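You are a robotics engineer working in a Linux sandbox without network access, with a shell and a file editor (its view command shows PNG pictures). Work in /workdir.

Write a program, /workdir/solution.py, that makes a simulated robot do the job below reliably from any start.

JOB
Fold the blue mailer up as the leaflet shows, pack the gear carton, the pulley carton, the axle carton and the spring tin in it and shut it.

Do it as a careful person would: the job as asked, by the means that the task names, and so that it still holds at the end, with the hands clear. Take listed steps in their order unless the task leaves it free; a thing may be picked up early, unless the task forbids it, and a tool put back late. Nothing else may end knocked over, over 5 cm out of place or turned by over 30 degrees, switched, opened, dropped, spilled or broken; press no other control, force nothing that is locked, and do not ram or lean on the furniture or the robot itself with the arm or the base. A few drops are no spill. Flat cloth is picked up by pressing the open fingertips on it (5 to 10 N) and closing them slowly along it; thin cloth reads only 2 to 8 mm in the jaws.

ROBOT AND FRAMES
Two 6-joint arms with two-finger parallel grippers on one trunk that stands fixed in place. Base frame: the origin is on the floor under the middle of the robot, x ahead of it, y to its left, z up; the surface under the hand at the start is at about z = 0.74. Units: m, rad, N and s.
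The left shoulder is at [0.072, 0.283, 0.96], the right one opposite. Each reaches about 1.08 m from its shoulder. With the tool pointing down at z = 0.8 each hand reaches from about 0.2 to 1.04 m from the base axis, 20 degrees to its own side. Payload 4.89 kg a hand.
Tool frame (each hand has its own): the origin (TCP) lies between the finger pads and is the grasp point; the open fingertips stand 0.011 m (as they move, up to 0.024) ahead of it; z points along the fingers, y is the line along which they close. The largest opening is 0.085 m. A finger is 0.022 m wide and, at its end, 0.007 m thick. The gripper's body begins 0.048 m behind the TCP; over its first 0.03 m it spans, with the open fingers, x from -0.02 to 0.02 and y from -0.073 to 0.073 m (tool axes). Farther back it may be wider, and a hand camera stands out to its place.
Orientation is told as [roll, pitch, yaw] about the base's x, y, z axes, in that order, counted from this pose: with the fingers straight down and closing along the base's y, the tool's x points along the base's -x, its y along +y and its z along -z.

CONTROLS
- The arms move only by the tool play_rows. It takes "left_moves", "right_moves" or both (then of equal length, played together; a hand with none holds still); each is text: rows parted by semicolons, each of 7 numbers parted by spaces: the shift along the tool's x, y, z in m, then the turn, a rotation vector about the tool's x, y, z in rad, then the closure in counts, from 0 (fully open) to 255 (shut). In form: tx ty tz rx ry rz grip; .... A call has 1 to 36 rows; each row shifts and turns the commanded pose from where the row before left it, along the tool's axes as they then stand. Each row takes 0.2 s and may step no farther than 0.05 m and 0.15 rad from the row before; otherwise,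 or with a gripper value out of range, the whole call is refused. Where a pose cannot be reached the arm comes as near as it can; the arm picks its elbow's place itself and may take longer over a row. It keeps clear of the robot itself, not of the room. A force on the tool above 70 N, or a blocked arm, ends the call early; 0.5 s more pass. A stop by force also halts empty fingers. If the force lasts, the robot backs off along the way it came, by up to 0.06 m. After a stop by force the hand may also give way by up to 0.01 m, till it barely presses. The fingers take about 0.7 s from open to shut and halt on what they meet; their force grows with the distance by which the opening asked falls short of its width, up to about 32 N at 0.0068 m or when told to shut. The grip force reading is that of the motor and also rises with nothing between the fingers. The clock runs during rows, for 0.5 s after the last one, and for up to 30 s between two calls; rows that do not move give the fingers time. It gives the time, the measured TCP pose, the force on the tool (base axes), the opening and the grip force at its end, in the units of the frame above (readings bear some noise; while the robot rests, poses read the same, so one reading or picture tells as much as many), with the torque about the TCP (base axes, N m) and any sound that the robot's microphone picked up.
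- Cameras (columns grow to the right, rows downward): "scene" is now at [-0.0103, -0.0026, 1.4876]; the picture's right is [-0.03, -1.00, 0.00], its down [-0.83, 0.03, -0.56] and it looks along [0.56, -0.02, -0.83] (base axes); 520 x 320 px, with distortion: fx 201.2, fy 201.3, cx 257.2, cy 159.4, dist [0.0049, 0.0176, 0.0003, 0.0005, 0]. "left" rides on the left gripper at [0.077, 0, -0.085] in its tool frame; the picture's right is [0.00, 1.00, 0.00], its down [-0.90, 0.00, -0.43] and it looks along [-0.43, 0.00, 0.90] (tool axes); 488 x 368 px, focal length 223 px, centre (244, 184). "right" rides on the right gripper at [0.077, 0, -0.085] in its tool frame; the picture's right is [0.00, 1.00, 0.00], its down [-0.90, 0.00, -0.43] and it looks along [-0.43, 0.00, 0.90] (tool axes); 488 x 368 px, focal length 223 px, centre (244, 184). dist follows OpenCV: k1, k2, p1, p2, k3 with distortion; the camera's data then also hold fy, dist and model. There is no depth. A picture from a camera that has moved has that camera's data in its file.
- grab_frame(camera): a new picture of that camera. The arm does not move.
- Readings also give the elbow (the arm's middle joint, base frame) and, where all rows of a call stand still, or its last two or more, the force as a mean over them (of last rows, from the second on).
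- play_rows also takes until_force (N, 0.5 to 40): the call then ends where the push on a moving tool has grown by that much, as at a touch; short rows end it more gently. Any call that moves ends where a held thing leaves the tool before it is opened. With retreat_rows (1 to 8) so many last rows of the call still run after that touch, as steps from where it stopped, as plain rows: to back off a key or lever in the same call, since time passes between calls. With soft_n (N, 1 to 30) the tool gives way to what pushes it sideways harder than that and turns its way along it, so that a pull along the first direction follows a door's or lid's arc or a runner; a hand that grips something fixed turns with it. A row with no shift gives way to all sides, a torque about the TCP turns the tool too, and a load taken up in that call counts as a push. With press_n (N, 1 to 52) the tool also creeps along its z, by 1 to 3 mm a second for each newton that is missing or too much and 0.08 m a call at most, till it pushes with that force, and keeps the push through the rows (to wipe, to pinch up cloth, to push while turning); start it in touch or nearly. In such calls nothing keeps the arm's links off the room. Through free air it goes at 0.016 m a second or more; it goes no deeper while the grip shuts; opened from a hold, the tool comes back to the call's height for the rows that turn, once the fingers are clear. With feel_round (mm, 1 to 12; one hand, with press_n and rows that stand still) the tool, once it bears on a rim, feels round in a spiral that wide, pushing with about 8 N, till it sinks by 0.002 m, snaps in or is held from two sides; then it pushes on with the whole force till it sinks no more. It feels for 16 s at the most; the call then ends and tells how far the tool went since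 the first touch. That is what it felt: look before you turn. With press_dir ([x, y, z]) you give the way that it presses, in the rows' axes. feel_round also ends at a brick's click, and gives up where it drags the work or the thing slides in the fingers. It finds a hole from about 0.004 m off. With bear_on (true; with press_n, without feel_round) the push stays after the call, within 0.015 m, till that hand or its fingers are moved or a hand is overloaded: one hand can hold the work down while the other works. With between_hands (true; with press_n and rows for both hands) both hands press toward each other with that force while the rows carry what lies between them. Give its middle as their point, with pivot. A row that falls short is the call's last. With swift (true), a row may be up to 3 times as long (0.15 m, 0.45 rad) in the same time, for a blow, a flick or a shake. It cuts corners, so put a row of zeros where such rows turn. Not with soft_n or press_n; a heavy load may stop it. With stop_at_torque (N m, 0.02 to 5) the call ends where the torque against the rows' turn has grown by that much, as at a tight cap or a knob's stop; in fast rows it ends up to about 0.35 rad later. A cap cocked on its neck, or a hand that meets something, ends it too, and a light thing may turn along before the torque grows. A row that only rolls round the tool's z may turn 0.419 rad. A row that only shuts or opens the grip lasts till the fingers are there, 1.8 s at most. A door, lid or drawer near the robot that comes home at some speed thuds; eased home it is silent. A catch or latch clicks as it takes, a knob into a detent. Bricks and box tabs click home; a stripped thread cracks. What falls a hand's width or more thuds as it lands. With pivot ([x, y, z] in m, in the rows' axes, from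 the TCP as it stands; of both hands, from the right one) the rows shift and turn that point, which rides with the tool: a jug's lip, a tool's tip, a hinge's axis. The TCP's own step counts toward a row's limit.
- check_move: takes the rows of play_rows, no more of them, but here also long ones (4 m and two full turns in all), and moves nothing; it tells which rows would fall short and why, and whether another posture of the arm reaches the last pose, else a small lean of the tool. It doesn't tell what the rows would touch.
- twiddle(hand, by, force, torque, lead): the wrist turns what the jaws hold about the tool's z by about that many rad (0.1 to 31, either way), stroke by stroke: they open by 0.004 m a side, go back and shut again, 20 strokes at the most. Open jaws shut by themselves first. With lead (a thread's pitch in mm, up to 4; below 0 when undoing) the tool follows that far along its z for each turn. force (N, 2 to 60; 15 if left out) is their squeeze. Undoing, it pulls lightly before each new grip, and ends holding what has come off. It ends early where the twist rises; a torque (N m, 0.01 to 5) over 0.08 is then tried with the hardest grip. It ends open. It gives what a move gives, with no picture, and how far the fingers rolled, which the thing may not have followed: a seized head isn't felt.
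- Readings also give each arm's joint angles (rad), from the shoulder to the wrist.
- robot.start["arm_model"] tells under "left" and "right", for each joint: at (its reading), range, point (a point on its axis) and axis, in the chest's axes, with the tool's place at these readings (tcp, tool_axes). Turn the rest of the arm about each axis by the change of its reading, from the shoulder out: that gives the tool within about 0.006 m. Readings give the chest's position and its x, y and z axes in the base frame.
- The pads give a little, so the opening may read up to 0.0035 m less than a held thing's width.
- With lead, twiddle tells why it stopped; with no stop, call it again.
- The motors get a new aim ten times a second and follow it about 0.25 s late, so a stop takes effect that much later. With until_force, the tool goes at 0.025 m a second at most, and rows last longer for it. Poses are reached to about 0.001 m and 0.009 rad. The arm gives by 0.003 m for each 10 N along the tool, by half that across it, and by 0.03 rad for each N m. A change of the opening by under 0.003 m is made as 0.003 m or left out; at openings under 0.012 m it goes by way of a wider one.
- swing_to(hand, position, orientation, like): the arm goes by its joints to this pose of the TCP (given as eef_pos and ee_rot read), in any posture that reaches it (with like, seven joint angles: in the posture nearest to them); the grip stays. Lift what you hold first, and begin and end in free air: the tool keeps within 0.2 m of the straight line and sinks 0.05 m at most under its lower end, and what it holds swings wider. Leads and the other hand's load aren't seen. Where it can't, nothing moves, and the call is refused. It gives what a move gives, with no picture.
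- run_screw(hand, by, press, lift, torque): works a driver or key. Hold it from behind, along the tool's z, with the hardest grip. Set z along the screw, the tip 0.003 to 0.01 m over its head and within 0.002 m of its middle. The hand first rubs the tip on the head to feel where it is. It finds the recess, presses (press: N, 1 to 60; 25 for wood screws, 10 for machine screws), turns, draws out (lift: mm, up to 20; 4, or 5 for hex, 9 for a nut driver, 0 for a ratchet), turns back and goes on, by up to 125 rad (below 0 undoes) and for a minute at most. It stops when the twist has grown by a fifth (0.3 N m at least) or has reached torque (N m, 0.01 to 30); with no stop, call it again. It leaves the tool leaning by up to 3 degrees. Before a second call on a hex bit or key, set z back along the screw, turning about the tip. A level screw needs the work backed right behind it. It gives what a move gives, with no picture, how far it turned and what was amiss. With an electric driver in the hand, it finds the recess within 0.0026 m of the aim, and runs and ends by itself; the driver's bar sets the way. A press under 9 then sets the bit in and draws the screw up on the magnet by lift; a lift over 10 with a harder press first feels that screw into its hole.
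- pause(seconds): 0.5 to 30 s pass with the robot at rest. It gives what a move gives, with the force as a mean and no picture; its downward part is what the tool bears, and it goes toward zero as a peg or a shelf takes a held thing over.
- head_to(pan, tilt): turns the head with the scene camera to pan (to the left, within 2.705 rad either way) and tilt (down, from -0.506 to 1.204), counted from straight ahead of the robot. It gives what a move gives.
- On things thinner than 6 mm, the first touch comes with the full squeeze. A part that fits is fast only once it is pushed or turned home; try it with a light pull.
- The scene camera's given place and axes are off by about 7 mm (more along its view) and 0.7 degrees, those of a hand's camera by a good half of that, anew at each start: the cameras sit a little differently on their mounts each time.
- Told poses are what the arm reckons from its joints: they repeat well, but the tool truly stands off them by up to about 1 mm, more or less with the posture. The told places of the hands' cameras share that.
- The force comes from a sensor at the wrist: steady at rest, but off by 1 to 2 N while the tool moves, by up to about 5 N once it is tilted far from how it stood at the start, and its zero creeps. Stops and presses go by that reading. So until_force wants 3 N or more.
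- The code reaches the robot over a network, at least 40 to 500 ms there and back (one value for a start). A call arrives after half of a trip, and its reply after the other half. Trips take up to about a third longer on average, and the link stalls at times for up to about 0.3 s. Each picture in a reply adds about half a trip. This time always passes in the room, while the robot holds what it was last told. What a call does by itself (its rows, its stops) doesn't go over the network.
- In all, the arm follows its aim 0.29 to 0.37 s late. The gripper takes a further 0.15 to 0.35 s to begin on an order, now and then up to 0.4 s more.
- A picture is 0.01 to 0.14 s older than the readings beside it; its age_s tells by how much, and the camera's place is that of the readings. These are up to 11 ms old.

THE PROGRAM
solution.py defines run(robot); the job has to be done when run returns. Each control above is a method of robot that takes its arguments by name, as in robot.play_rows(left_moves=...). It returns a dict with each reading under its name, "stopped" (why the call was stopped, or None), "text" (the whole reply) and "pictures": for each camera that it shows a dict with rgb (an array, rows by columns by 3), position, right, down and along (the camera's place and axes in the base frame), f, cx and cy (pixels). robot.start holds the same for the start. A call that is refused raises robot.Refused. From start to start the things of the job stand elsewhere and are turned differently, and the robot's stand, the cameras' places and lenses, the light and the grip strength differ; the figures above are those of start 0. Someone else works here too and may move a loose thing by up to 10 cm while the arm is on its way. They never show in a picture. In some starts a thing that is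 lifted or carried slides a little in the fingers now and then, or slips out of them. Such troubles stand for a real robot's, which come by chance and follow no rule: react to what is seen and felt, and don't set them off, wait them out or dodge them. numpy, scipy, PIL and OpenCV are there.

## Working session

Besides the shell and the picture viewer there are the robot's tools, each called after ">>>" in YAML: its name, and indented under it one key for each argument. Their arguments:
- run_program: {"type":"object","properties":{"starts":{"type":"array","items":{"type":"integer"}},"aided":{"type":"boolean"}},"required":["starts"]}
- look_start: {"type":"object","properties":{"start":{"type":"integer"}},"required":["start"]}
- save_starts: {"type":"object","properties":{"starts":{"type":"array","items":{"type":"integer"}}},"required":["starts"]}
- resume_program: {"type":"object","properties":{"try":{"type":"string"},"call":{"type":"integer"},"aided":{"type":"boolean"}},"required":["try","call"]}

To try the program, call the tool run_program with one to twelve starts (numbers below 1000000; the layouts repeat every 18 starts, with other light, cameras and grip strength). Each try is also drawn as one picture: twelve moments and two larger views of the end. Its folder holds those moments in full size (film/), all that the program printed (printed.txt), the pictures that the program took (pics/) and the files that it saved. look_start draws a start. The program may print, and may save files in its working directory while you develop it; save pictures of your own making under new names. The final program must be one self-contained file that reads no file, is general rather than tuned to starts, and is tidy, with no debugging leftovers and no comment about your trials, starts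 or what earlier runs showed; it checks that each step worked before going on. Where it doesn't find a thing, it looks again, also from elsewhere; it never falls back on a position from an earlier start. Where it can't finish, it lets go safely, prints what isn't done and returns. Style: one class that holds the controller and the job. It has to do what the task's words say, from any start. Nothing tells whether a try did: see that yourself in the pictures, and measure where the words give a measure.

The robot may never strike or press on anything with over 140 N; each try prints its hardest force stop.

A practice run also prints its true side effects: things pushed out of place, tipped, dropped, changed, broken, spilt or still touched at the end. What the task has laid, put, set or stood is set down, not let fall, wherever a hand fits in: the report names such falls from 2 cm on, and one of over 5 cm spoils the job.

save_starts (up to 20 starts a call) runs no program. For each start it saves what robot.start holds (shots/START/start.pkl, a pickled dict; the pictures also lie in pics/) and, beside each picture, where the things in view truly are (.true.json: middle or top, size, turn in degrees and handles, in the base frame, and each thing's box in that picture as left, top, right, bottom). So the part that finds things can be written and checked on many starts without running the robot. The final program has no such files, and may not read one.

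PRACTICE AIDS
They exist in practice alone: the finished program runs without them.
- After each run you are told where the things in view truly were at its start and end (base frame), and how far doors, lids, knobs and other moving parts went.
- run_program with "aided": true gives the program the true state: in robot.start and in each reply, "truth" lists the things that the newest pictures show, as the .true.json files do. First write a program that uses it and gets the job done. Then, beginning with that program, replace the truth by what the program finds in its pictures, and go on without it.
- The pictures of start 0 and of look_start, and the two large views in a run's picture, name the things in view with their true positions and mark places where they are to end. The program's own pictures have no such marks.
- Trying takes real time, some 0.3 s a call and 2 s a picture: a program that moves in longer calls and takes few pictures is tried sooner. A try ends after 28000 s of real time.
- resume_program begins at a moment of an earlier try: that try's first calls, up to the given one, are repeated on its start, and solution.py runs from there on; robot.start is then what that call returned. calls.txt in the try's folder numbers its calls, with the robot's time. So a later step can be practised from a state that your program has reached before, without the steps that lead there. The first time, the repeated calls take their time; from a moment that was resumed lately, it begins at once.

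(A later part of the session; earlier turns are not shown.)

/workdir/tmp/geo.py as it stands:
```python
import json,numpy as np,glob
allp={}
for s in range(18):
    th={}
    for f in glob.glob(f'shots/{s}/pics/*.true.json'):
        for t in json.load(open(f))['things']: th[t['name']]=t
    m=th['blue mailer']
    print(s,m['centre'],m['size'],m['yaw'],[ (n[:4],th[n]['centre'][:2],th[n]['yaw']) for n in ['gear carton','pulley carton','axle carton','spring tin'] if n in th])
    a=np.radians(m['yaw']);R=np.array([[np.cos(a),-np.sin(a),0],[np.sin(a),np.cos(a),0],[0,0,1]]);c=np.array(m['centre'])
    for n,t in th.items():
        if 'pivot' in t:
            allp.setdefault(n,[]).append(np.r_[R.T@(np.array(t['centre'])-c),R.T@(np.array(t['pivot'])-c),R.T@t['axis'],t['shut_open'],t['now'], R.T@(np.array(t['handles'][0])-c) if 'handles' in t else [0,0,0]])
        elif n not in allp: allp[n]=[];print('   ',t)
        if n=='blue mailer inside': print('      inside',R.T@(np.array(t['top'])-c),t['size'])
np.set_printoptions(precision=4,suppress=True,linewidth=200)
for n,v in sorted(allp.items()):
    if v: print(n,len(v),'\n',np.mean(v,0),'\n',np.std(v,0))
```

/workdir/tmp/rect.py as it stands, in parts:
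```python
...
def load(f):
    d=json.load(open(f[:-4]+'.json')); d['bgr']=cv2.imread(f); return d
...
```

```bash
cd /workdir && cat dev/steps.py && cat dev/geo.py
```

```text
L,R='left','right'
FACE=(0,-5.5,0)
def yo(Rm,d,k): return (0,np.sign(Rm[:,1]@V(*d))*k,0)
def front(s,W=R,X=-85):
    RR=ori(0)
    s.mv(W,s.P((X,-130,max(40,s.tip(W)[2])),RR,0,FACE),s.P((X,-130,7),RR,0,FACE))
    s.down(W); z0=s.tip(W)[2]; s.edge(W,(0,1,0),f=14)
    t=s.tip(W,FACE); r=-61.5-t[1]-4.5; s.log('edge',t)
    def arc(a,r): return V(X,-61.5-r*np.cos(a*D),1.5+r*np.sin(a*D))
    def at(a,r,d): return s.P(arc(a,r)-V(0,0,d),RR,0,FACE)
    def on(a,x=X): return s.P(arc(a,52)+V(x-X,-np.sin(a*D),-np.cos(a*D))*V(1,1.5,1.5),ori(0,0,-np.interp(a,[70,110],[0,15])),0,FACE)
    s.mv(W,*[at(b,r,2+b/20) for b in range(3,40,3)],*[at(39,r,4)]*8); s.look(W,tag=39)
    s.mv(W,at(30,66,4),at(15,70,4),s.P((X,-130,z0+1.5),RR,0,FACE)); s.look(W,tag='rest')
    s.mv(W,*[at(b,np.interp(b,[12,50],[62,61]),np.interp(b,[12,50],[13,9])) for b in (12,16,20,25,30,35,40,45,50)]); s.look(W,tag=50)
    s.mv(W,at(60,62,9),at(70,63,10),on(80),on(90),n=2)
    s.mv(W,*[on(a,np.interp(a,[100,140],[X,X+15])) for a in (100,110,120,130,140,150,162)],n=2)
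    s.take(s.robot.pause(seconds=7)); s.look(W,tag=160)
    s.mv(W,*[on(a) for a in (140,120,100,80)],s.P((X,-100,60),RR,0,FACE),s.P((X,-100,110),RR,0,FACE)); s.look(W,tag='free')
    return True
def back_lift(s,W=R,X=-119):
    OFF=(0,5.5,0); y0=228.2; n=V(np.sin(20*D),-np.cos(20*D),0)
    RR=ori(20)
    s.mv(W,s.P((X+40,120,150),ori(0)),s.P(V(X,y0,60)-6*n,RR,0,OFF),s.P(V(X,y0,7)-6*n,RR,0,OFF))
    s.down(W); z0=s.tip(W)[2]; s.edge(W,n,f=7)
    t=s.tip(W,OFF); s.log('edge',t); r0=t[1]-61.5; r=r0-3; X=t[0]+0.7
    def arc(a,r): return V(X,61.5+r*np.cos(a*D),1.5+r*np.sin(a*D))
    def at(a,r,d,ly=0): return s.P(arc(a,r)-d*V(0,np.sin(ly*D),np.cos(ly*D)),ori(np.interp(a,[10,60],[20,0]),-np.interp(a,[0,30],[0,10]),ly),0,OFF)
    def on(a,r,ly=0): return s.P(arc(a,r)+V(0,np.sin(a*D),-np.cos(a*D))*1.5,ori(0,-10,ly),0,OFF)
    s.mv(W,*[at(b,r-max(b-10,0)/10,2+b/10) for b in (1,2,4,6,8,10,13,16,20,24,28,*[31]*12)]); s.look(W,tag=28)
    s.mv(W,at(24,r0+2,4),at(18,r0+8,5),at(10,r0+6,8),at(7,r0+3,8),at(0,r0+2,1-z0),step=0.01); s.look(W,tag='rest')
    s.edge(W,n,f=4.5,first=2.5); y=s.tip(W,OFF)[1]-61.5; h=7; a0=np.arctan2(h,y)/D; rc=np.hypot(y,h)-2.2; s.log('rc',rc)
    A=[a0+b for b in (1,3,5,8,12,17,23,29,35)]
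    s.mv(W,*[at(b,rc,h+1,np.interp(b,[15,55],[0,15])) for b in A]); s.look(W,tag=40)
    s.mv(W,*[at(b,rc,h+1,np.interp(b,[15,55],[0,15])) for b in (46,52,58,66)]); s.look(W,tag=66)
    r=rc-h
    s.mv(W,*[on(b,r-(b-66)/20,np.interp(b,[90,120],[15,0])) for b in (72,80,90,100,110,120,130,140)],step=0.015); s.take(s.robot.pause(seconds=5)); s.look(W,tag='140')
    s.mv(W,*[on(b,r-3,np.interp(b,[90,120],[15,0])) for b in (125,110,95,80,68)],s.P((X-30,125,270),ori(0))); s.look(W,tag='rest')
def back_press(s,W=R,X=-70):
    OFF=(0,5.5,0)
    def on(a,ly): return s.P(V(X,61.5+52*np.cos(a*D)+1.5*np.sin(a*D),1.5+52*np.sin(a*D)-1.5*np.cos(a*D)),ori(0,0,ly),0,OFF)
    s.mv(W,s.P((X,0,290),ori(0)),s.P((X,150,290),ori(0,0,10)),s.P((X,150,150),ori(0,0,25)),s.P((X,115,50),ori(0,0,38),0,OFF),on(60,40)); s.look(W,tag='in')
    s.mv(W,*[on(a,np.interp(a,[75,90,110,130],[40,32,18,5])) for a in (70,80,90,100,115)],n=2); s.look(W,tag=115)
    s.mv(W,*[on(a,5) for a in (125,135,145,153,162)],n=2)
    s.take(s.robot.pause(seconds=7)); s.look(W,'scene',tag=160)
    s.mv(W,on(140,5),on(120,15),on(100,30),on(80,40),s.P((X,130,60),ori(0,0,35)),s.P((X,150,150),ori(0,0,20)),s.P((X,150,290),ori(0))); s.look(W,'scene',tag='free')
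def holdwall(s,H,sx,f=18,X=45,lean=20):
    """pinch the front wall away from side sx"""
    Rm=ori(90+90*sx,-lean*sx); x=-X*sx
    s.mv(H,s.P((x-30*sx,-61.5,130),Rm,35),s.P((x,-61.5,38),Rm,35)); s.mv(H,s.P((x,-61.5,38),Rm,0),n=6); s.bear(H,f)
def letgo(s,H):
    s.cmd[H]=s.meas(H); p,Q=s.cmd[H]; s.mv(H,(p,Q,counts(30)),n=4); s.cmd[H]=s.meas(H); s.free(H,120)
CORN=np.array([(a*x,b*y,-u) for x,y,u in ((11,5.5,0),(7.5,12,9.5),(11,5.5,30),(7.5,12,30)) for a in (1,-1) for b in (1,-1)])
def sup(R,n): return (-(CORN@R.T)@n).max()
def tilt_lid(s,W,l0,sx=1):
    def at(b,l,w=0,k=0,d=70):
        a=b+l-90
        return s.P((sx*(125+(d-70)*0.18),61.5+63*np.cos(b*D)-d*np.sin(a*D),1.5+63*np.sin(b*D)+d*np.cos(a*D)),ori(90-90*sx,10*sx,-a+k),w)
    s.mv(W,at(90,l0,70,d=190),at(90,l0,70,d=71)); s.mv(W,at(90,l0,0,d=71),n=6); s.look(W,tag='pinched')
    s.mv(W,at(85,l0-8,k=8),at(85,-5,k=9),*[at(85,-13,k=10)]*10,step=0.01); s.look(W,'scene',tag='tilted')
    s.mv(W,at(90,-3),at(99,2,k=3),at(99,2,k=3),at(99,2,k=3),step=0.01); s.look(W,'scene',tag='square')
    s.mv(W,at(90,0),step=0.01); s.mv(W,at(90,0,50),n=5); s.mv(W,at(90,0,50,d=140)); s.look(W,'scene',tag='free')
def earpose(sx,sy,f,out=0,r=None):
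    I=np.interp
    z=I(f,[0,100],[34,16]); r=r or I(f,[30,90],[41,45])
    e=V(sx*np.cos(f*D),-sy*np.sin(f*D),0); n=V(sx*np.sin(f*D),sy*np.cos(f*D),0)
    if sy<0: az,lx,ly=-90,I(f,[0,90,150],[10,14,5]),I(f,[100,145],[0,9])
    else: az,lx,ly=I(f,[0,30,60,90],[0,-30,-60,-90]),I(f,[0,30,60,90],[38,33,16,6]),I(f,[0,30,60,90],[0,-14,-22,-16])
    Rm=ori(az if sx>0 else 180-az,sx*lx,ly)
    return V(105*sx,61.5*sy,z)+r*e+(1.5+sup(Rm,n))*n-out*Rm[:,2],Rm
def ears(s,W,sx,top=152):
    for sy in (1,-1):
        p=lambda *a,**k: s.P(*earpose(sx,sy,*a,**k))
        s.mv(W,*([s.P((sx*235,105,200),ori(90-90*sx,20*sx))] if sy>0 else []),p(-36,100),p(-36))
        s.look(W,tag='ear0')
        s.mv(W,*[p(f) for f in np.linspace(-20,top,16)],step=0.01); s.take(s.robot.pause(seconds=6)); s.look(W,tag=top)
        s.mv(W,p(130),p(110),p(90),p(72),p(72,90)); s.look(W,tag='free')
def chain(A,S,d,off=1.5):
    u=lambda a: V(np.cos(a*D),np.sin(a*D))
    return V(108,1.5)+63.3*u(A)+6.9*u(A+min(0.7*S,97))+d*u(A+S)+off*u(A+S-90)
def side(s,W,sx,Y=0):
    RR=ori(-90); n=V(-sx,0,0)
    def at(q,k=5.5,u=0,w=0): return s.P((sx*q[0],Y,q[1]-u),RR,w,yo(RR,n,k+w/2))
    s.mv(W,at((245,100)),at((245,7)))
    s.down(W); z0=s.tip(W)[2]; s.edge(W,n,f=6)
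    t=s.tip(W,yo(RR,n,5.5)); s.log('edge',t); dx=V(sx*t[0]-239.7,z0)
    s.mv(W,*[at(chain(A,S,61.5)+dx-V(1.7,0.5)) for A,S in ((1,2),(2,5),(3,9),(3,14),(3,20),(3,27),(3,34),(3,42),(3,50))]); s.take(s.robot.pause(seconds=6)); s.look(W,tag='S50')
    s.mv(W,*[at(chain(3,S,61.5)+dx) for S in (40,30,20)],at((245,24)),at((247,4)),step=0.01); s.look(W,tag='rest')
    dx=V(0,0)
    s.mv(W,*[at(chain(A,S,61.5),11.5,20) for A,S in ((0,21),(3,27),(6,35),(10,43),(14,51),(18,59),(22,68))],step=0.01); s.look(W,tag='22,68')
    s.mv(W,*[at(chain(A,70,51),11.5,9.5) for A in (30,40,50)],*[at(chain(A,72,40)) for A in (60,70,80,86,91)],step=0.01); s.look(W,tag='91,72')
    for w in (10,20,30,40,50,60,70): s.mv(W,at(chain(89,76,40+w*0.17),0,0,w) if w>10 else at(chain(89,75,40),5.5,0,w),n=4)
    s.look(W,tag='open')
    def step(q,w,n=5):
        for k in range(3):
            if not s.mv(W,at(q,0,0,w),n=n)['stopped']: break
    for S in (90,105,120,132,144,152,159):
        q=chain(90,S,52); w=110+np.interp(S,[90,120],[5,0])-q[0]
        step(q,w); s.look(W,tag=(S,round(w)))
        if s.F(W)[2]>20: break
    for w in (22,17,12): step((109.8-w,15.5),w); s.look(W,tag=w)
    step((104.5,15.5),0,8); s.look(W,tag='pinch')
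    s.mv(W,s.P((sx*104.5,Y,14),RR,30),n=5); s.mv(W,s.P((sx*104.5,Y,110),RR,30)); s.look(W,tag='free')
def seat(s,W,sx):
    RR=ori(-90)
    s.mv(W,s.P((sx*101,0,100),RR,0),s.P((sx*101,0,72),RR,0)); s.down(W)
    for i in range(3): s.shift(W,(0,0,-3.5),n=4); s.look(W,tag='seat')
    s.free(W,50); s.look(W,tag='seated')
def holdtop(s,H,sx,f=25):
    Rm=ori(90-90*sx,17*sx); off=(-3,0,0)
    s.mv(H,s.P((sx*135,-5,125),Rm,50,off),s.P((sx*109.5,-5,76),Rm,50,off)); s.down(H); s.bear(H,f)
def lidpt(l,x,u,m): return V(x,61.5-u*np.sin(l*D)-m*np.cos(l*D),64.5+u*np.cos(l*D)-m*np.sin(l*D))
def wing(s,W,sx,l=0,top=158):
    Rm=Rx(l)@ori(90+90*sx,62*sx); front=Rx(l)@V(0,-1,0); k=np.sign(Rm[:,1]@front); u=70
    def at(x,m,w,out=0):   # pad-side tip edge of the front finger
        return s.P(lidpt(l,sx*x,u,m)-out*Rm[:,2],Rm,w,(0,k*w/2,0))
    FC=np.array([(a*x,k*y,-z) for x,y,z in ((11,0,0),(11,5.5,0),(7.5,12,9.5)) for a in (1,-1)])
    def on(f,r,w,dm=0):
        e=V(np.cos(f*D),np.sin(f*D)); o=V(np.sin(f*D),-np.cos(f*D)); n=V(sx*o[0],0,0)+o[1]*front
        q=V(97,dm)+r*e+(1.5+(-(FC@Rm.T)@n).max())*o
        return at(q[0],q[1],w)
    s.mv(W,at(135,-24,60,60),at(132,-22,60)); s.look(W,tag='wing0')
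    for F in ((0,8,16),(25,35),(45,55),(70,85),(100,)):
        s.mv(W,*[on(f,np.interp(f,[0,45,100],[35,38,42]),60,np.interp(f,[0,8,45,100],[0,9,10,6])) for f in F],step=0.008); s.look(W,tag=F[-1])
    for f in (112,124,134,143,151,top):
        w=42*np.sin(f*D)+4.5+np.interp(f,[112,135],[6,1])
        for i in range(3):
            if not s.mv(W,on(f,42,w,np.interp(f,[100,134],[6,0])),n=5)['stopped']: break
        s.look(W,tag=(f,round(w)))
    s.take(s.robot.pause(seconds=6))
    for f,w in ((140,38),(120,50),(95,62)):
        for i in range(3):
            if not s.mv(W,on(f,42,w),n=4)['stopped']: break
    p=on(80,42,62); s.mv(W,p,(p[0]-0.08*p[1][:,2],p[1],p[2])); s.look(W,tag='free')
def tuck(s,W,az,l0=0,X=0):
    def at(l,t,k=0,w=0,d=40): return s.P(lidpt(l,X,119.7,0)+d*V(0,-np.sin((l+t)*D),np.cos((l+t)*D)),ori(az,0,-(l+t+k)),w)
    s.mv(W,at(l0,0,0,70,110),at(l0,0,0,70)); s.mv(W,at(l0,0),n=6); s.mv(W,at(l0,0,8,0,37)); s.look(W,tag='pinched')
    for q in ((-3,12,14),(-12,28,10),(-30,50,6),(-48,72,4),(-62,88,3)): s.mv(W,at(*q,0,38),step=0.01); s.look(W,tag=q)
    s.take(s.robot.pause(seconds=6))
    s.mv(W,at(-48,70,0,0,38),at(-34,52,0,0,38),step=0.01); s.mv(W,at(-34,52,0,50,38),n=5); s.mv(W,at(-34,52,0,50,110)); s.look(W,'scene',tag='free')

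def pack(s,W):
    def pick(name,w,turn):
        s.look('scene'); t=s.truth[name]; c=s.toM(t['centre']); m=s.truth['blue mailer']['yaw']
        az=(t['yaw']+turn+90-m-130)%180+130 if name!='spring tin' else 270
        s.mv(W,s.P((c[0],c[1],130),ori(az),min(w+16,85))); s.look(W,tag=name); c=s.toM(s.truth[name]['centre'])
        s.mv(W,s.P((c[0],c[1],30),ori(az),min(w+16,85))); p=s.P((c[0],c[1],4),ori(az),w); s.mv(W,(p[0],p[1],s.g[W]),step=0.01)
        s.mv(W,(p[0],p[1],counts(w-6)),n=4); s.shift(W,(0,0,115)); s.look(W,tag='lifted'); return az
    def put(name,w,x,y,az0,az,dy=0):
        g=s.g[W]; at=lambda x,y,z,a: (*s.P((x,y,z),ori(a),w)[:2],g)
        s.mv(W,at(-190,-15,120,(az0+az)/2),at(x,-15,120,az),at(x,y-dy,100,az),at(x,y-dy,14,az),at(x,y,14,az)); s.down(W,d=0.012)
        s.mv(W,(*s.cmd[W][:2],counts(w+7)),n=4); s.shift(W,(0,0,60)); s.look(W,tag='put'); s.log(name,s.toM(s.truth[name]['centre']),s.truth[name]['yaw'])
    def push(name,a,b):
        s.mv(W,s.P((*a,70),ori(270)),n=5); s.mv(W,s.P((*a,8),ori(270))); s.mv(W,s.P((*b,8),ori(270)),step=0.006)
        c=V(*b)+(V(*a)-b)*0.15; s.mv(W,s.P((*c,8),ori(270)),s.P((*c,90),ori(270)),s.P((0,-15,125),ori(270))); s.look(W,tag='pushed'); s.log(name,s.toM(s.truth[name]['centre']),s.truth[name]['yaw'])
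        s.mv(W,s.P((-190,-15,130),ori(270)))
    put('gear carton',70,-15,28,pick('gear carton',70,0),270); push('gear carton',(38,28),(-3,28))
    put('pulley carton',60,-15,-22,pick('pulley carton',60,0),270,8); push('pulley carton',(33,-22),(-13,-22))
    put('axle carton',26,42,2,pick('axle carton',26,90),180); s.shift(W,(-20,-10,45)); s.mv(W,s.P((30,-15,110),ori(270),30)); push('axle carton',(42,-28),(42,14))
    put('spring tin',52,26,-14,pick('spring tin',52,0),270); s.mv(W,s.P((0,-15,125),ori(270)))
def close(s,W,l0,t0,X=0,az=180):
    def at(l,t,out=0):
        a=l+t; ly=np.interp(a,[20,90,170],[18,0,-25]); n=V(0,np.cos(a*D),np.sin(a*D)); v=V(0,np.cos(ly*D),-np.sin(ly*D))
        d,k=(35,5.5) if a+ly<90 else (24,-5.5)
        return s.P(lidpt(l,X,119.7,0)+d*V(0,-np.sin(a*D),np.cos(a*D))+(1.5+out)*n+k*v,ori(az,0,ly))
    p=at(l0,t0,14); s.mv(W,s.P((X,0,290),ori(az)),(p[0]+V(0,0,0.06),p[1],255),p); s.look(W,tag='close0')
    for Q in (((l0+5,t0,0),(-10,t0+2,-1),(5,t0+4,-1)),((18,68,-1.5),(30,80,-2)),((38,90,-2.5),(45,100,-3)),((50,107,-3),(55,112,-3)),((62,112,-3),),((69,110,-3),),((76,106,-3),)):
        s.mv(W,*[at(*q) for q in Q],step=0.008); s.look(W,tag=Q[-1])
    s.mv(W,at(76,104,0),at(76,104,12),step=0.004); s.look(W,'scene',tag='loose')
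    s.mv(W,s.P((X,-75,125),ori(az)),s.P((X,-45,125),ori(az)),s.P((X,-45,105),ori(az))); s.down(W,f=15,d=0.045); s.look(W,tag='pressed')
    s.take(s.robot.pause(seconds=4)); s.free(W,80); s.look(W,'scene',tag='shut')
import numpy as np
from scipy.spatial.transform import Rotation as Rot
def panels():
    P={'b':(None,None,None,[(-108,-61.5),(108,-61.5),(108,61.5),(-108,61.5)])}
    for sy,n in ((-1,'f'),(1,'b')):
        P[n+'w']=('b',(0,61.5*sy),(sy,0),[(-105,61.5*sy),(105,61.5*sy),(105,124.5*sy),(-105,124.5*sy)])
        for sx,m in ((-1,'l'),(1,'r')):
            P[m+n+'e']=(n+'w',(105*sx,0),(0,-sx),[(sx*x,sy*y) for x,y in ((105,65),(160,65),(160,107),(137,120),(105,122))])
    P['l']=('bw',(0,124.5),(1,0),[(-97,124.5),(97,124.5),(97,244.2),(-97,244.2)])
    P['ltfF']=('l',(0,244.2),(1,0),[(-92,244.2),(92,244.2),(92,285),(77,300.5),(-77,300.5),(-92,285)])
    for sx,m in ((-1,'l'),(1,'r')):
        q=lambda a,b,h,k:[(sx*a,-h),(sx*b,-k),(sx*b,k),(sx*a,h)]
        P[m+'ow']=('b',(108*sx,0),(0,-sx),q(108,171.3,62.5,62.5))
        P[m+'wt']=(m+'ow',(171.3*sx,0),(0,-sx),q(171.3,178.2,60,60))
        P[m+'iw']=(m+'wt',(178.2*sx,0),(0,-sx),q(178.2,239,58,55))
        P[m+'lw']=('l',(97*sx,0),(0,-sx),[(sx*x,y) for x,y in ((97,126),(150,177),(150,217),(97,236))])
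    return P
PAN=panels()
def frames(A):
    T={}
    for k,(par,pt,ax,_) in PAN.items():
        if par is None: T[k]=(np.eye(3),np.zeros(3)); continue
        R=Rot.from_rotvec(np.array([*ax,0])*np.radians(A.get(k,0))).as_matrix(); c=np.array([*pt,1.5]); Q,t=T[par]
        T[k]=(Q@R,t+Q@(c-R@c))
    return T
def hull(w):
    """points (tool axes, mm, origin between the tips), with part labels"""
    k=w/85.; pts=[]
    us=[0,10,11,20,30,37,44,51,60,70,80,88,100,112]
    for u in us:
        o=np.interp(u,[0,10,11,37,51,88,112],[5.5+w/2,5.5+w/2,11.5+w/2,12+43*k,31+43*k**.7,62+7*k,42]); i=w/2 if u<=37 else np.interp(u,[37,51,70],[w/2,w/2,0])
        hx=11 if u<=37 else 19.5
        for y in np.linspace(i,o,max(2,int((o-i)/6))):
            for x in (-hx,0,hx):
                for s in (-1,1): pts.append((x,s*y,-u,0 if u<=10 else 1 if u<=37 else 2))
    for u in range(92,260,12):
        r=37.5 if u<170 else 42
        for a in np.arange(0,6.28,0.3): pts.append((r*np.cos(a),r*np.sin(a),-u,3))
    e=np.interp(w,[0,18,31,45,58,72,85.3],[24.5,24.6,23.8,22.2,19.9,16,11.2])
    for u in (80,100,120):
        for x in (40,60,77,95):
            for y in (-25,0,25): pts.append((x,y,-u-e,4))
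    return np.array(pts)
PART=['tip','finger','knuckle','body','camera']
def clear(tip,R,w,A,skip=()):
    H=hull(w); W=tip+H[:,:3]@R.T; T=frames(A); best={}
    for k,(Q,t) in T.items():
        if k in skip: continue
        L=(W-t)@Q; poly=np.array(PAN[k][3],float); e=np.roll(poly,-1,0)-poly
        n=np.stack([e[:,1],-e[:,0]],1); n/=np.linalg.norm(n,axis=1)[:,None]
        if (n[0]@(poly.mean(0)-poly[0]))>0: n=-n
        d=np.max(((L[:,None,:2]-poly)*n).sum(-1),1); dist=np.hypot(np.maximum(d,0),np.maximum(abs(L[:,2]-1.5)-1.5,0))
        thru=(d<0)
        for p in range(5):
            m=H[:,3]==p; v=dist[m].min(); z=L[m&thru,2]
            if len(z) and z.min()<0 and z.max()>3 and p: v=-min(-z.min(),z.max()-3)
            if p not in best or v<best[p][0]: best[p]=(v,k)
    return ' '.join('%s %.0f(%s)'%(PART[p],*best[p]) for p in best if best[p][0]<25)+' z%.0f'%W[H[:,3]>0,2].min()
def dist(tip,R,w,A,parts=(1,2,3,4),skip=()):
    H=hull(w); H=H[np.isin(H[:,3],parts)]; W=tip+H[:,:3]@R.T; out=99
    for k,(Q,t) in frames(A).items():
        if k in skip: continue
        L=(W-t)@Q; poly=np.array(PAN[k][3],float); e=np.roll(poly,-1,0)-poly
        n=np.stack([e[:,1],-e[:,0]],1); n/=np.linalg.norm(n,axis=1)[:,None]
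        if (n[0]@(poly.mean(0)-poly[0]))>0: n=-n
        d=np.max(((L[:,None,:2]-poly)*n).sum(-1),1); out=min(out,np.hypot(np.maximum(d,0),np.maximum(abs(L[:,2]-1.5)-1.5,0)).min())
    return out
def apart(a,b):
    from scipy.spatial import cKDTree
    W=[t+hull(w)[:,:3]@R.T for t,R,w in (a,b)]
    return cKDTree(W[0]).query(W[1])[0].min()
```

```bash
cd /workdir && for f in dev/e5.py dev/e6.py dev/e8.py dev/e9.py dev/e10.py; do echo "## $f"; cat $f; done; cat last.sh l2.sh show.py; cat tmp/rect.py; ls tmp | head -50
```

```text
## dev/e5.py
def run(robot):
    import os
    s=Core(robot); s.look(R); s.trueM(); s.log(os.getcwd())
    s.mv2([s.P((-178,0,120),ori(180,-30),70)],[s.P((60,0,250),ori(0))])
    s.hold(L,-178,0,ori(180,-30),70,f=45)
    back_lift(s); s.trueM()
    if s.truth['blue mailer back wall']['now']<50: return
    s.mv(R,s.P((-60,100,290),ori(0)),s.P((-60,-100,290),ori(0)))
    front(s); s.trueM()
    back_press(s); s.trueM()
    s.mv(R,s.P((230,160,290),ori(0)),s.P((230,-80,200),ori(-90))); s.look(R,tag='walls'); s.trueM()
    if s.truth['blue mailer back wall']['now']<70: return
    ears(s,R,1); s.trueM()
    s.free(L,120); s.mv(L,s.P((-230,-80,200),ori(-90))); s.look(L,tag='mid'); s.trueM()
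    s.mv(R,s.P((150,-60,200),ori(0,20))); holdwall(s,R,-1); s.look(L,tag='held'); s.trueM()
    ears(s,L,-1); s.trueM(); side(s,L,-1); letgo(s,R); s.look(L,'scene')
## dev/e6.py
def run(robot):
    s=Core(robot); s.look(R,'scene'); s.trueM()
    s.mv(R,s.P((150,100,300),ori(0))); tilt_lid(s,R,12); s.trueM()
    ears(s,R,1); s.trueM()
    s.free(L,120); s.mv(L,s.P((-235,0,200),ori(180,-15))); s.look(L,tag='mid'); s.trueM()
    s.mv(R,s.P((150,-60,200),ori(0,20))); holdwall(s,R,-1); s.look(L,tag='held'); s.trueM()
    ears(s,L,-1); s.trueM(); side(s,L,-1); letgo(s,R); s.look(L,'scene')
## dev/e8.py
def run(robot):
    s=Core(robot); s.look(R); s.trueM()
    seat(s,R,1); s.trueM()
    s.mv(R,s.P((160,-20,200),ori(-90)))
    s.free(L,1); s.cmd[L]=s.meas(L); s.shift(L,(0,0,4)); s.cmd[L]=s.meas(L)
    p,Q=s.cmd[L]; pl=s.toM(p); Ql=s.MR.T@Q; s.setM(0.53,-0.07,-70)
    s.mv(L,(s.M(pl),s.MR@Ql,255),step=0.015,turn=0.06); s.bear(L,30); s.look(R,tag='moved'); s.trueM()
    s.mv(R,s.P((200,0,200),ori(-90)),s.P((220,60,220),ori(-135,20)),s.P((230,80,200),ori(180,50)))
    wing(s,R,1); s.look('scene'); s.trueM()
    s.mv(R,s.P((230,20,220),ori(180,20)),s.P((200,-20,200),ori(-90)),s.P((180,-12,160),ori(0,30),50)); holdtop(s,R,1); s.look(L,tag='holdtop'); s.trueM()
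    letgo(s,L); s.mv(L,s.P((-200,-20,200),ori(-90)),s.P((-220,60,220),ori(-45,-20)),s.P((-230,80,200),ori(0,-50)))
    wing(s,L,-1); s.look('scene'); s.trueM()
    s.mv(L,s.P((-230,60,320),ori(0,-20)),s.P((-100,60,340),ori(90+45),70),s.P((0,61,330),ori(180),70)) if 0 else 0
    s.mv(L,s.P((-230,60,320),ori(0,-20)),s.P((-170,60,340),ori(-90),70),s.P((-80,61,340),ori(-180),70))
    tuck(s,L,180)
## dev/e9.py
def run(robot):
    s=Core(robot); s.look(L); s.trueM()
    s.mv(R,s.P((230,20,220),ori(180,20)),s.P((200,-60,200),ori(-90)),s.P((180,-60,200),ori(0,15),35))
    letgo(s,L); s.mv(L,s.P((-200,-20,200),ori(-90)),s.P((-220,60,220),ori(-45,-20)),s.P((-230,80,200),ori(0,-50))); s.look(R); s.trueM()
    holdwall(s,R,-1,30,32,15); s.look(L); s.trueM()
    wing(s,L,-1); A=s.look('scene'); s.trueM()
    if A.get('llw',90)<85: return
    s.mv(L,s.P((-230,60,320),ori(0,-20)),s.P((-170,60,340),ori(-90),70),s.P((-80,61,340),ori(-180),70))
    tuck(s,L,180); A=s.look('scene',L); s.trueM()
    if A['tfF']<35: return
    letgo(s,R); s.mv(R,s.P((260,-12,200),ori(0,20),50)); s.look(R); s.trueM()
    s.mv(L,s.P((-100,0,290),ori(225)),s.P((-190,-15,200),ori(250)))
    pack(s,L); s.look(L); s.trueM()
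    s.mv(L,s.P((0,-15,290),ori(225)),s.P((0,-15,290),ori(180)))
    holdtop(s,R,1); A=s.look('scene',L); s.trueM()
    close(s,L,A['l'],A['tfF']); s.free(R,100); s.take(s.robot.pause(seconds=20)); s.look('scene',L,R)
## dev/e10.py
def run(robot):
    import os,pickle
    st=int(os.getcwd().split('start')[-1])
    s=Core(robot); s.look('scene'); s.trueM(); m=dict(s.truth['blue mailer']); c=s.M((0,60,0))*1000; c[2]=0
    SH={L:V(60,420,0),R:V(60,-420,0)}
    s.setM(0,0,0)
    def view(h,t,z,turn):
        d=t-SH[h]; away=np.arctan2(d[1],d[0])/D; az=away+180+turn
        p=t+38*V(np.cos(az*D),np.sin(az*D),0); d=p-SH[h]; p=SH[h]+d*min(1,(790 if z>200 else 850)/np.linalg.norm(d))
        return s.P(p+V(0,0,z),ori(az))
    u=c/np.linalg.norm(c); side={L:V(-u[1],u[0],0),R:V(u[1],-u[0],0)}; k={L:-1,R:1}
    park={h:view(h,c+330*side[h]-40*u,300,80*k[h]) for h in (L,R)}
    s.mv2([(s.cmd[L][0]*V(1,1,0)+V(0,0,1.07),s.cmd[L][1],255),park[L]],[(s.cmd[R][0]*V(1,1,0)+V(0,0,1.07),s.cmd[R][1],255),park[R]],step=0.049,turn=0.149)
    s.look('scene',L,R)
    for h in (L,R):
        for t,z,turn in ((c,300,0),(c,300,-80),(c+130*side[h],110,-80),(c+130*side[h],110,80)):
            P=[view(h,t,z,turn*k[h])]
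            if turn==80: P=[view(h,t,z,0)]+P
            s.mv(h,*P,step=0.049,turn=0.149); s.look(h)
        s.shift(h,(0,0,150)); s.mv(h,park[h],step=0.049,turn=0.149)
    pickle.dump(s.truth,open('truth.pkl','wb'))
    # reach near the body
    keys={'front':(R,V(-85,-135,0),ori(0)),'frontpress':(R,V(-78,-60,55),ori(0,0,-12)),'fearR':(R,*earpose(1,-1,-36,100)),'fearL':(L,*earpose(-1,-1,-36,100)),'bearR':(R,*earpose(1,1,60)),'bearL':(L,*earpose(-1,1,60)),
      'holdR':(R,V(45,-61,38),ori(0,20)),'holdL':(L,V(-45,-61,38),ori(180,-20)),'close':(L,V(0,-74,68),ori(180,0,-25)),'wingR':(R,V(188,114,163),ori(180,62)),'wingL':(L,V(-188,114,163),ori(0,-62)),'sideH':(L,V(-178,0,0),ori(180,-30))}
    G=[(x,y,a) for x in (330,360,390,430) for y in (-450,-200,-50) for a in (-115,-90,-60)]
    s.setM(0,0,0); s.mv2([s.P((450,650,320),ori(180))],[s.P((450,-750,320),ori(180))],step=0.049,turn=0.149)
    for x,y,a in G[st%12::12]:
        s.setM(x/1000,y/1000,a); out=[]
        for name,(h,p,Q) in keys.items():
            q,Q,_=s.P(p,Q); p0,R0_=s.cmd[h]; mid=q+V(0,0,0.15)
            row=lambda p,R,q,Q:' '.join('%.5f'%v for v in np.r_[R.T@(q-p),lg(R.T@Q)])+' 255'
            t=robot.check_move(**{h+'_moves':row(p0,R0_,mid,Q)+';'+row(mid,Q,q,Q)})['text']
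            out.append(name+': '+t.replace('\n',' | ')[:330])
        s.log('CM',x,y,a,*['\n   '+o for o in out])
    s.trueM()
    if st%18 in (1,3,13): return
    # sliding
    s.mv2([s.P((-140,0,250),ori(180,-15),85),s.P((-140,0,15),ori(180,-15),85)],[s.P((140,0,250),ori(0,15),85),s.P((140,0,15),ori(0,15),85)])
    s.down(L); s.down(R)
    if st%2: s.free(L,100)
    hs=[R] if st%2 else [L,R]
    for h in hs: s.shift(h,(0,0,-3))
    rel={h:(s.toM(s.cmd[h][0]),s.MR.T@s.cmd[h][1]) for h in hs}
    x0,y0,a0=*m['centre'][:2],m['yaw']; P={h:[] for h in hs}
    for f in np.linspace(0,1,12)[1:]:
        s.setM(x0-0.02*f,y0-0.02*f,a0-15*f)
        for h in hs: P[h].append((s.M(rel[h][0]),s.MR@rel[h][1],0))
    s.play(P); s.rep(R); s.rep(L); s.look('scene',R,tag='slid')
    for h in hs: s.free(h,100)
    s.look('scene',R,tag='slidfree')
# last.sh [pattern] [starts regex]: logs of the last run
n=$(ls runs | sed 's/_.*//' | sort -n | tail -1); date +%H:%M
for d in runs/${n}_start${2:-*}; do echo $d; cat $d/log.txt | sed "s/the commanded pose now lies.*//; s/'//g; s/LOOK //; s/([a-z, ]*) //; s/: /:/g" | grep -E "${1:-.}"; done
sh last.sh "$@" | sed -E 's/(fw|bw|lwt|liw|low|row|rwt|riw|[lr][fb]e):(8[5-9]|9[0-4])\.[0-9],? ?//g' | cut -c1-150
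import sys,glob,cv2,numpy as np,os
# show.py [run] pattern... -> tmp/a.png
a=sys.argv[1:]
runs=sorted(glob.glob('runs/*'),key=lambda d:int(os.path.basename(d).split('_')[0]))
d=runs[-1]; sc=1; nc=4
while a and a[0][0] in 'rsc' and '=' in a[0]:
    k,v=a.pop(0).split('=')
    if k=='r': d=glob.glob('runs/%03d*'%int(v))[0]
    if k=='s': sc=float(v)
    if k=='c': nc=int(v)
fs=[]
for p in a or ['*']: fs+=sorted(f for f in glob.glob(f'{d}/pics/{p}*.png') if p!='*' or '/000_' not in f)
ims=[]
for f in fs:
    im=cv2.imread(f)
    if 'scene' not in f: im=im[::-1,::-1].copy()
    im=cv2.resize(im,(int(488*sc),int(368*sc)),interpolation=cv2.INTER_CUBIC if sc>1 else cv2.INTER_AREA); cv2.putText(im,os.path.basename(f)[:-4],(5,im.shape[0]-8),0,0.6,(0,255,255),2); ims.append(im)
nc=min(nc,len(ims))
while len(ims)%nc: ims.append(ims[0]*0)
cv2.imwrite('tmp/a.png',np.vstack([np.hstack(ims[i:i+nc]) for i in range(0,len(ims),nc)])); print(d,len(fs))
import cv2,numpy as np,json,glob
def load(f):
    d=json.load(open(f[:-4]+'.json')); d['bgr']=cv2.imread(f); return d
def proj(d,P):
    q=(P-np.array(d['position']))@np.array([d['right'],d['down'],d['along']]).T
    return np.stack([d['cx']+d['f']*q[...,0]/q[...,2],d['cy']+d['f']*q[...,1]/q[...,2]],-1)
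def rect(d,c,a,x0,x1,y0,y1,res,z):
    xs=np.arange(x0,x1,res);ys=np.arange(y1,y0,-res)
    X,Y=np.meshgrid(xs,ys)
    P=np.stack([c[0]+np.cos(a)*X-np.sin(a)*Y,c[1]+np.sin(a)*X+np.cos(a)*Y,X*0+z],-1)
    uv=proj(d,P).astype(np.float32)
    return cv2.remap(d['bgr'],uv[...,0],uv[...,1],cv2.INTER_CUBIC)
if __name__=='__main__':
    c=[0.668,-0.099];a=np.radians(22)
    def grid(im,x0,y1,res):
        for x in np.arange(-0.3,0.31,0.02):
            u=int(round((x-x0)/res)); cv2.line(im,(u,0),(u,im.shape[0]),(0,255,255),1); cv2.putText(im,'%d'%round(x*1000),(u+2,12),0,0.45,(255,255,255))
        for y in np.arange(-0.3,0.41,0.02):
            v=int(round((y1-y)/res)); cv2.line(im,(0,v),(im.shape[1],v),(0,255,255),1); cv2.putText(im,'%d'%round(y*1000),(2,v-2),0,0.45,(255,255,255))
    A=rect(load('runs/003_start3/pics/026_left.png'),c,a,-0.26,-0.06,0.04,0.32,0.00025,0.743);B=A.copy();grid(B,-0.26,0.32,0.00025)
    A=cv2.addWeighted(A,.7,B,.3,0)
    C=rect(load('runs/003_start3/pics/029_left.png'),c,a,-0.26,-0.06,-0.14,0.14,0.00025,0.743);B=C.copy();grid(B,-0.26,0.14,0.00025)
    C=cv2.addWeighted(C,.7,B,.3,0)
    h=min(len(A),len(C))
    cv2.imwrite('tmp/a.png',np.hstack([A[:h],C[:h]]))
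    a=cv2.imread('runs/003_start3/pics/008_left.png')[::-1,::-1][140:368,150:488]
    b=cv2.imread('runs/003_start3/pics/013_left.png')[::-1,::-1][140:368,0:338+150]
    cv2.imwrite('tmp/b.png',cv2.resize(np.vstack([np.hstack([a,np.zeros((228,150,3),np.uint8)]),b]),None,fx=3,fy=3,interpolation=cv2.INTER_CUBIC))
a.png
around.py
b.png
col.py
g1.py
g2.py
g3.py
g4.py
geo.py
rect.py
scenes0.png
scenes1.png
top.py
```

```bash
cd /workdir && ls runs | tr '\n' ' '; ls runs/034_start18 runs/034_start18/pics; grep -n "CM" -A6 runs/034_start19/log.txt | cut -c1-260 | head -40
```

```text
002_start1 003_start3 004_start7 005_start7 006_start10 007_start10 008_start10 009_start10 010_start10 011_start10 012_start10 013_start10 014_start10 015_start10 016_start10 017_start10 018_start10 019_start10 019_start17 020_start10 020_start17 021_start10 022_start10 023_start10 024_start10 025_start10 026_start10 027_start10 028_start10 029_start10 030_start10 031_start10 032_start10 033_start10 034_start18 034_start19 034_start20 034_start21 034_start22 034_start23 034_start24 034_start25 034_start26 034_start27 034_start28 034_start29 runs/034_start18:
calls.txt
film
film.png
log.txt
pics
printed.txt
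solution.py
truth.pkl

runs/034_start18/pics:
000_left.json
000_left.png
000_right.json
000_right.png
000_scene.json
000_scene.png
001_scene.json
001_scene.png
003_scene.json
003_scene.png
004_left.json
004_left.png
005_right.json
005_right.png
007_left.json
007_left.png
010_left.json
010_left.png
012_left.json
012_left.png
015_left.json
015_left.png
020_right.json
020_right.png
022_right.json
022_right.png
025_right.json
025_right.png
028_right.json
028_right.png
078_scene.json
078_scene.png
079_right.json
079_right.png
082_scene.json
082_scene.png
083_right.json
083_right.png
32:CM 330 -50 -90 
33-   front: right hand would fall short: row 2 (row 2: the arm would meet the robot's body; short by 0.01 m and 0.0 rad; no clear posture reaches the last pose from here; it does with the tool turned by [-0.192, 0.192, 0.0] rad about the base axes) 
34-   frontpress: every row is in reach 
35-   fearR: every row is in reach 
36-   fearL: every row is in reach 
37-   bearR: right hand would fall short: row 2 (row 2: the arm would meet the robot's body; short by 0.073 m and 0.0 rad; no clear posture reaches the last pose from here; it does with the tool turned by [-0.192, -0.122, -0.122] rad about the base axes) 
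38-   bearL: every row is in reach 
--
45:CM 390 -450 -90 
46-   front: right hand would fall short: row 2 (row 2: the arm would meet the robot's body; short by 0.101 m and 0.0 rad; another posture of the arm reaches the last pose) 
47-   frontpress: right hand would fall short: row 2 (row 2: the arm would meet the robot's body; short by 0.058 m and 0.0 rad; another posture of the arm reaches the last pose) 
48-   fearR: every row is in reach 
49-   fearL: left hand would fall short: row 2 (row 2: the arm would meet the other arm; short by 0.098 m and 0.0 rad; no clear posture reaches the last pose from here; it does with the tool turned by [-0.524, 0.0, 0.0] rad about the base axes) 
50-   bearR: every row is in reach 
51-   bearL: every row is in reach 
--
58:CM 430 -200 -90 
59-   front: every row is in reach 
60-   frontpress: every row is in reach 
61-   fearR: every row is in reach 
62-   fearL: every row is in reach 
63-   bearR: every row is in reach 
64-   bearL: every row is in reach 
```

```bash
cd /workdir && python3 - <<'E'
import pickle,numpy as np
np.set_printoptions(precision=4,suppress=True,linewidth=200)
d=pickle.load(open('shots/0/start.pkl','rb'))
print([k for k in d])
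m=d['arm_model']
for h in ('left','right'):
    print(h,{k:(v if k!='joints' else '') for k,v in m[h].items()})
    for j in m[h]['joints']: print('  ',j)
print({k:v for k,v in m.items() if k not in ('left','right')})
E
cat runs/034_*/log.txt | grep -E "^CM|^   [a-zA-Z]+: " | sed -E 's/every row is in reach/ok/; s/(right|left) hand would fall short: //; s/the arm would meet the robot.s body/BODY/; s/the arm would meet the other arm/OTHER/; s/; no clear posture.*//; s/another posture of the arm reaches the last pose/ALT/; s/short by //; s/ m and / /; s/ rad//; s/\(row [12]: //g; s/rows? //g' | awk '/^CM/{printf "\n%s ",$0;next} !/: ok/{printf "%s",$0}' | tr -s ' ' | cut -c1-420 | sort -k2,2n -k3,3n -k4,4n
```

```text
['stopped', 'text', 'time', 'left_eef_pos', 'left_ee_rot', 'left_wrist_force', 'left_moment', 'left_gripper_width', 'left_grip_force', 'left_joint angles', 'left_elbow', 'right_eef_pos', 'right_ee_rot', 'right_wrist_force', 'right_moment', 'right_gripper_width', 'right_grip_force', 'right_joint angles', 'right_elbow', 'chest position', 'chest axes', 'head pan, tilt', 'pictures', 'arm_model']
left {'at': [-0.08814, -0.02182, 0.0, 1.88304, 1.86087, 1.57062, -0.08779], 'range': [[-2.96706, 2.96706], [-1.65806, 1.95477], [0.0, 0.0], [0.03491, 2.86234], [-1.15192, 4.76475], [-2.96706, 2.96706], [-3.05433, 3.05433]], 'point': [[0.06, 0.42, 0.0], [0.0722, 0.2825, 0.0], [0.0722, 0.2825, 0.0], [0.0514, 0.4122, 0.4249], [0.4255, 0.4453, 0.3126], [0.4367, 0.3188, 0.3126], [0.5363, 0.3275, 0.2126]], 'axis': [[0.0, 0.0, -1.0], [-0.088, 0.9961, 0.0], [0.0, 0.0, 0.0], [-0.088, 0.9961, 0.0], [0.088, -0.9961, 0.0], [0.9961, 0.088, -0.0004], [0.0004, 0.0002, 1.0]], 'slides': [False, False, False, False, False, False, False], 'tcp': [0.5362, 0.3275, 0.0705], 'tool_axes': [[-1.0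, -0.0003, 0.0004], [-0.0003, 1.0, -0.0002], [-0.0004, -0.0002, -1.0]]}

CM 330 -450 -115 front: 2 BODY; 0.096 0.0; ALT) frontpress: 2 BODY; 0.062 0.0; ALT) fearR: 2 BODY; 0.125 0.0 bearR: 2 BODY; 0.075 0.0; ALT) holdR: 1, 2 BODY; 0.017 0.052 holdL: 1, 2 OTHER; 0.047 0.087; ALT) close: 1, 2 OTHER; 0.158 0.297
CM 330 -450 -90 front: 1, 2 BODY; 0.129 0.401 frontpress: 1, 2 BODY; 0.099 0.349 fearL: 1, 2 OTHER; 0.038 0.0 holdL: 1, 2 OTHER; 0.126 0.175 close: 1, 2 OTHER; 0.22 0.314
CM 330 -450 -60 front: 1, 2 BODY; 0.108 0.506 frontpress: 1, 2 BODY; 0.099 0.506 fearL: 1, 2 OTHER; 0.131 0.07 bearL: 1, 2 OTHER; 0.076 0.035 holdL: 1, 2 OTHER; 0.189 0.175 close: 1, 2 OTHER; 0.289 0.279 wingL: 1, 2 joint 6 at its end (1 is at the shoulder); 0.007 0.035; ALT) sideH: 1, 2 OTHER; 0.047 0.052
CM 330 -200 -115 fearR: 1, 2 BODY; 0.167 0.14 bearR: 1, 2 BODY; 0.131 0.14 holdR: 2 BODY; 0.094 0.0; ALT) 
CM 330 -200 -90 front: 2 BODY; 0.01 0.0 fearR: 1, 2 BODY; 0.067 0.017 bearR: 2 BODY; 0.117 0.0; ALT) holdR: 2 BODY; 0.053 0.0; ALT) 
CM 330 -200 -60 front: 2 BODY; 0.061 0.0 close: 1, 2 OTHER; 0.041 0.052 sideH: 2 BODY; 0.006 0.0
CM 330 -50 -115 bearR: 2 BODY; 0.111 0.0; ALT) 
CM 330 -50 -90 front: 2 BODY; 0.01 0.0 bearR: 2 BODY; 0.073 0.0
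CM 330 -50 -60 front: 2 BODY; 0.061 0.0 wingL: 1, 2 BODY; 0.055 0.262 sideH: 2 BODY; 0.15 0.0
CM 360 -450 -115 front: 2 BODY; 0.074 0.0; ALT) frontpress: 2 BODY; 0.033 0.0 fearR: 2 BODY; 0.052 0.0 bearR: 2 BODY; 0.064 0.0 holdR: 2 BODY; 0.114 0.0 close: 1, 2 OTHER; 0.141 0.279
CM 360 -450 -90 front: 1, 2 BODY; 0.095 0.314 frontpress: 2 BODY; 0.075 0.0; ALT) fearL: 1, 2 OTHER; 0.021 0.0 holdL: 1, 2 OTHER; 0.094 0.14 close: 1, 2 OTHER; 0.205 0.297
CM 360 -450 -60 front: 1, 2 BODY; 0.079 0.384 frontpress: 1, 2 BODY; 0.052 0.279 fearL: 1, 2 OTHER; 0.124 0.07 bearL: 1, 2 OTHER; 0.063 0.017 holdL: 1, 2 OTHER; 0.167 0.157 close: 1, 2 OTHER; 0.264 0.244 sideH: 1, 2 OTHER; 0.038 0.052; ALT)
CM 360 -200 -115 fearR: 1, 2 BODY; 0.142 0.122 bearR: 1, 2 BODY; 0.103 0.122 holdR: 2 BODY; 0.078 0.0; ALT) 
CM 360 -200 -90 fearR: 2 BODY; 0.041 0.0 bearR: 2 BODY; 0.097 0.0; ALT) holdR: 2 BODY; 0.025 0.0
CM 360 -200 -60 front: 2 BODY; 0.031 0.0 close: 1, 2 OTHER; 0.039 0.052
CM 360 -50 -115 bearR: 2 BODY; 0.081 0.0
CM 360 -50 -90 
CM 360 -50 -60 front: 2 BODY; 0.005 0.0 wingL: 2 BODY; 0.084 0.0; ALT) sideH: 2 BODY; 0.127 0.0
CM 390 -450 -115 front: 2 BODY; 0.034 0.0 bearR: 2 BODY; 0.037 0.0 holdR: 2 BODY; 0.011 0.0 close: 1, 2 OTHER; 0.11 0.209
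CM 390 -450 -90 front: 2 BODY; 0.101 0.0; ALT) frontpress: 2 BODY; 0.058 0.0; ALT) fearL: 2 OTHER; 0.098 0.0 close: 1, 2 OTHER; 0.189 0.279
CM 390 -450 -60 front: 1, 2 BODY; 0.039 0.209 frontpress: 1, 2 BODY; 0.03 0.157; ALT) fearL: 1, 2 OTHER; 0.12 0.07 bearL: 1, 2 OTHER; 0.055 0.017 holdL: 1, 2 OTHER; 0.114 0.105 close: 1, 2 OTHER; 0.218 0.209 sideH: 1, 2 OTHER; 0.017 0.017; ALT)
CM 390 -200 -115 fearR: 1, 2 BODY; 0.101 0.087 bearR: 2 BODY; 0.148 0.0; ALT) holdR: 2 BODY; 0.05 0.0
CM 390 -200 -90 bearR: 2 BODY; 0.047 0.0
CM 390 -200 -60 close: 1, 2 OTHER; 0.03 0.035
CM 390 -50 -115 
CM 390 -50 -90 
CM 390 -50 -60 wingL: 2 BODY; 0.081 0.0; ALT) sideH: 2 BODY; 0.089 0.0
CM 430 -450 -115 close: 1, 2 OTHER; 0.066 0.122
CM 430 -450 -90 front: 2 BODY; 0.069 0.0; ALT) frontpress: 2 BODY; 0.006 0.0 fearL: 2 OTHER; 0.059 0.0 close: 1, 2 OTHER; 0.154 0.227
CM 430 -450 -60 front: 2 BODY; 0.096 0.0; ALT) frontpress: 2 BODY; 0.037 0.0 fearL: 1, 2 OTHER; 0.113 0.052 bearL: 1, 2 OTHER; 0.023 0.017 holdL: 2 OTHER; 0.077 0.0 close: 1, 2 OTHER; 0.156 0.157
CM 430 -200 -115 bearR: 2 BODY; 0.12 0.0; ALT) 
CM 430 -200 -90 
CM 430 -200 -60 close: 2 OTHER; 0.031 0.0
CM 430 -50 -115 
CM 430 -50 -90 
CM 430 -50 -60 wingL: 2 BODY; 0.034 0.0Traceback (most recent call last):
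  File "<stdin>", line 8, in <module>
KeyError: 'joints'
```

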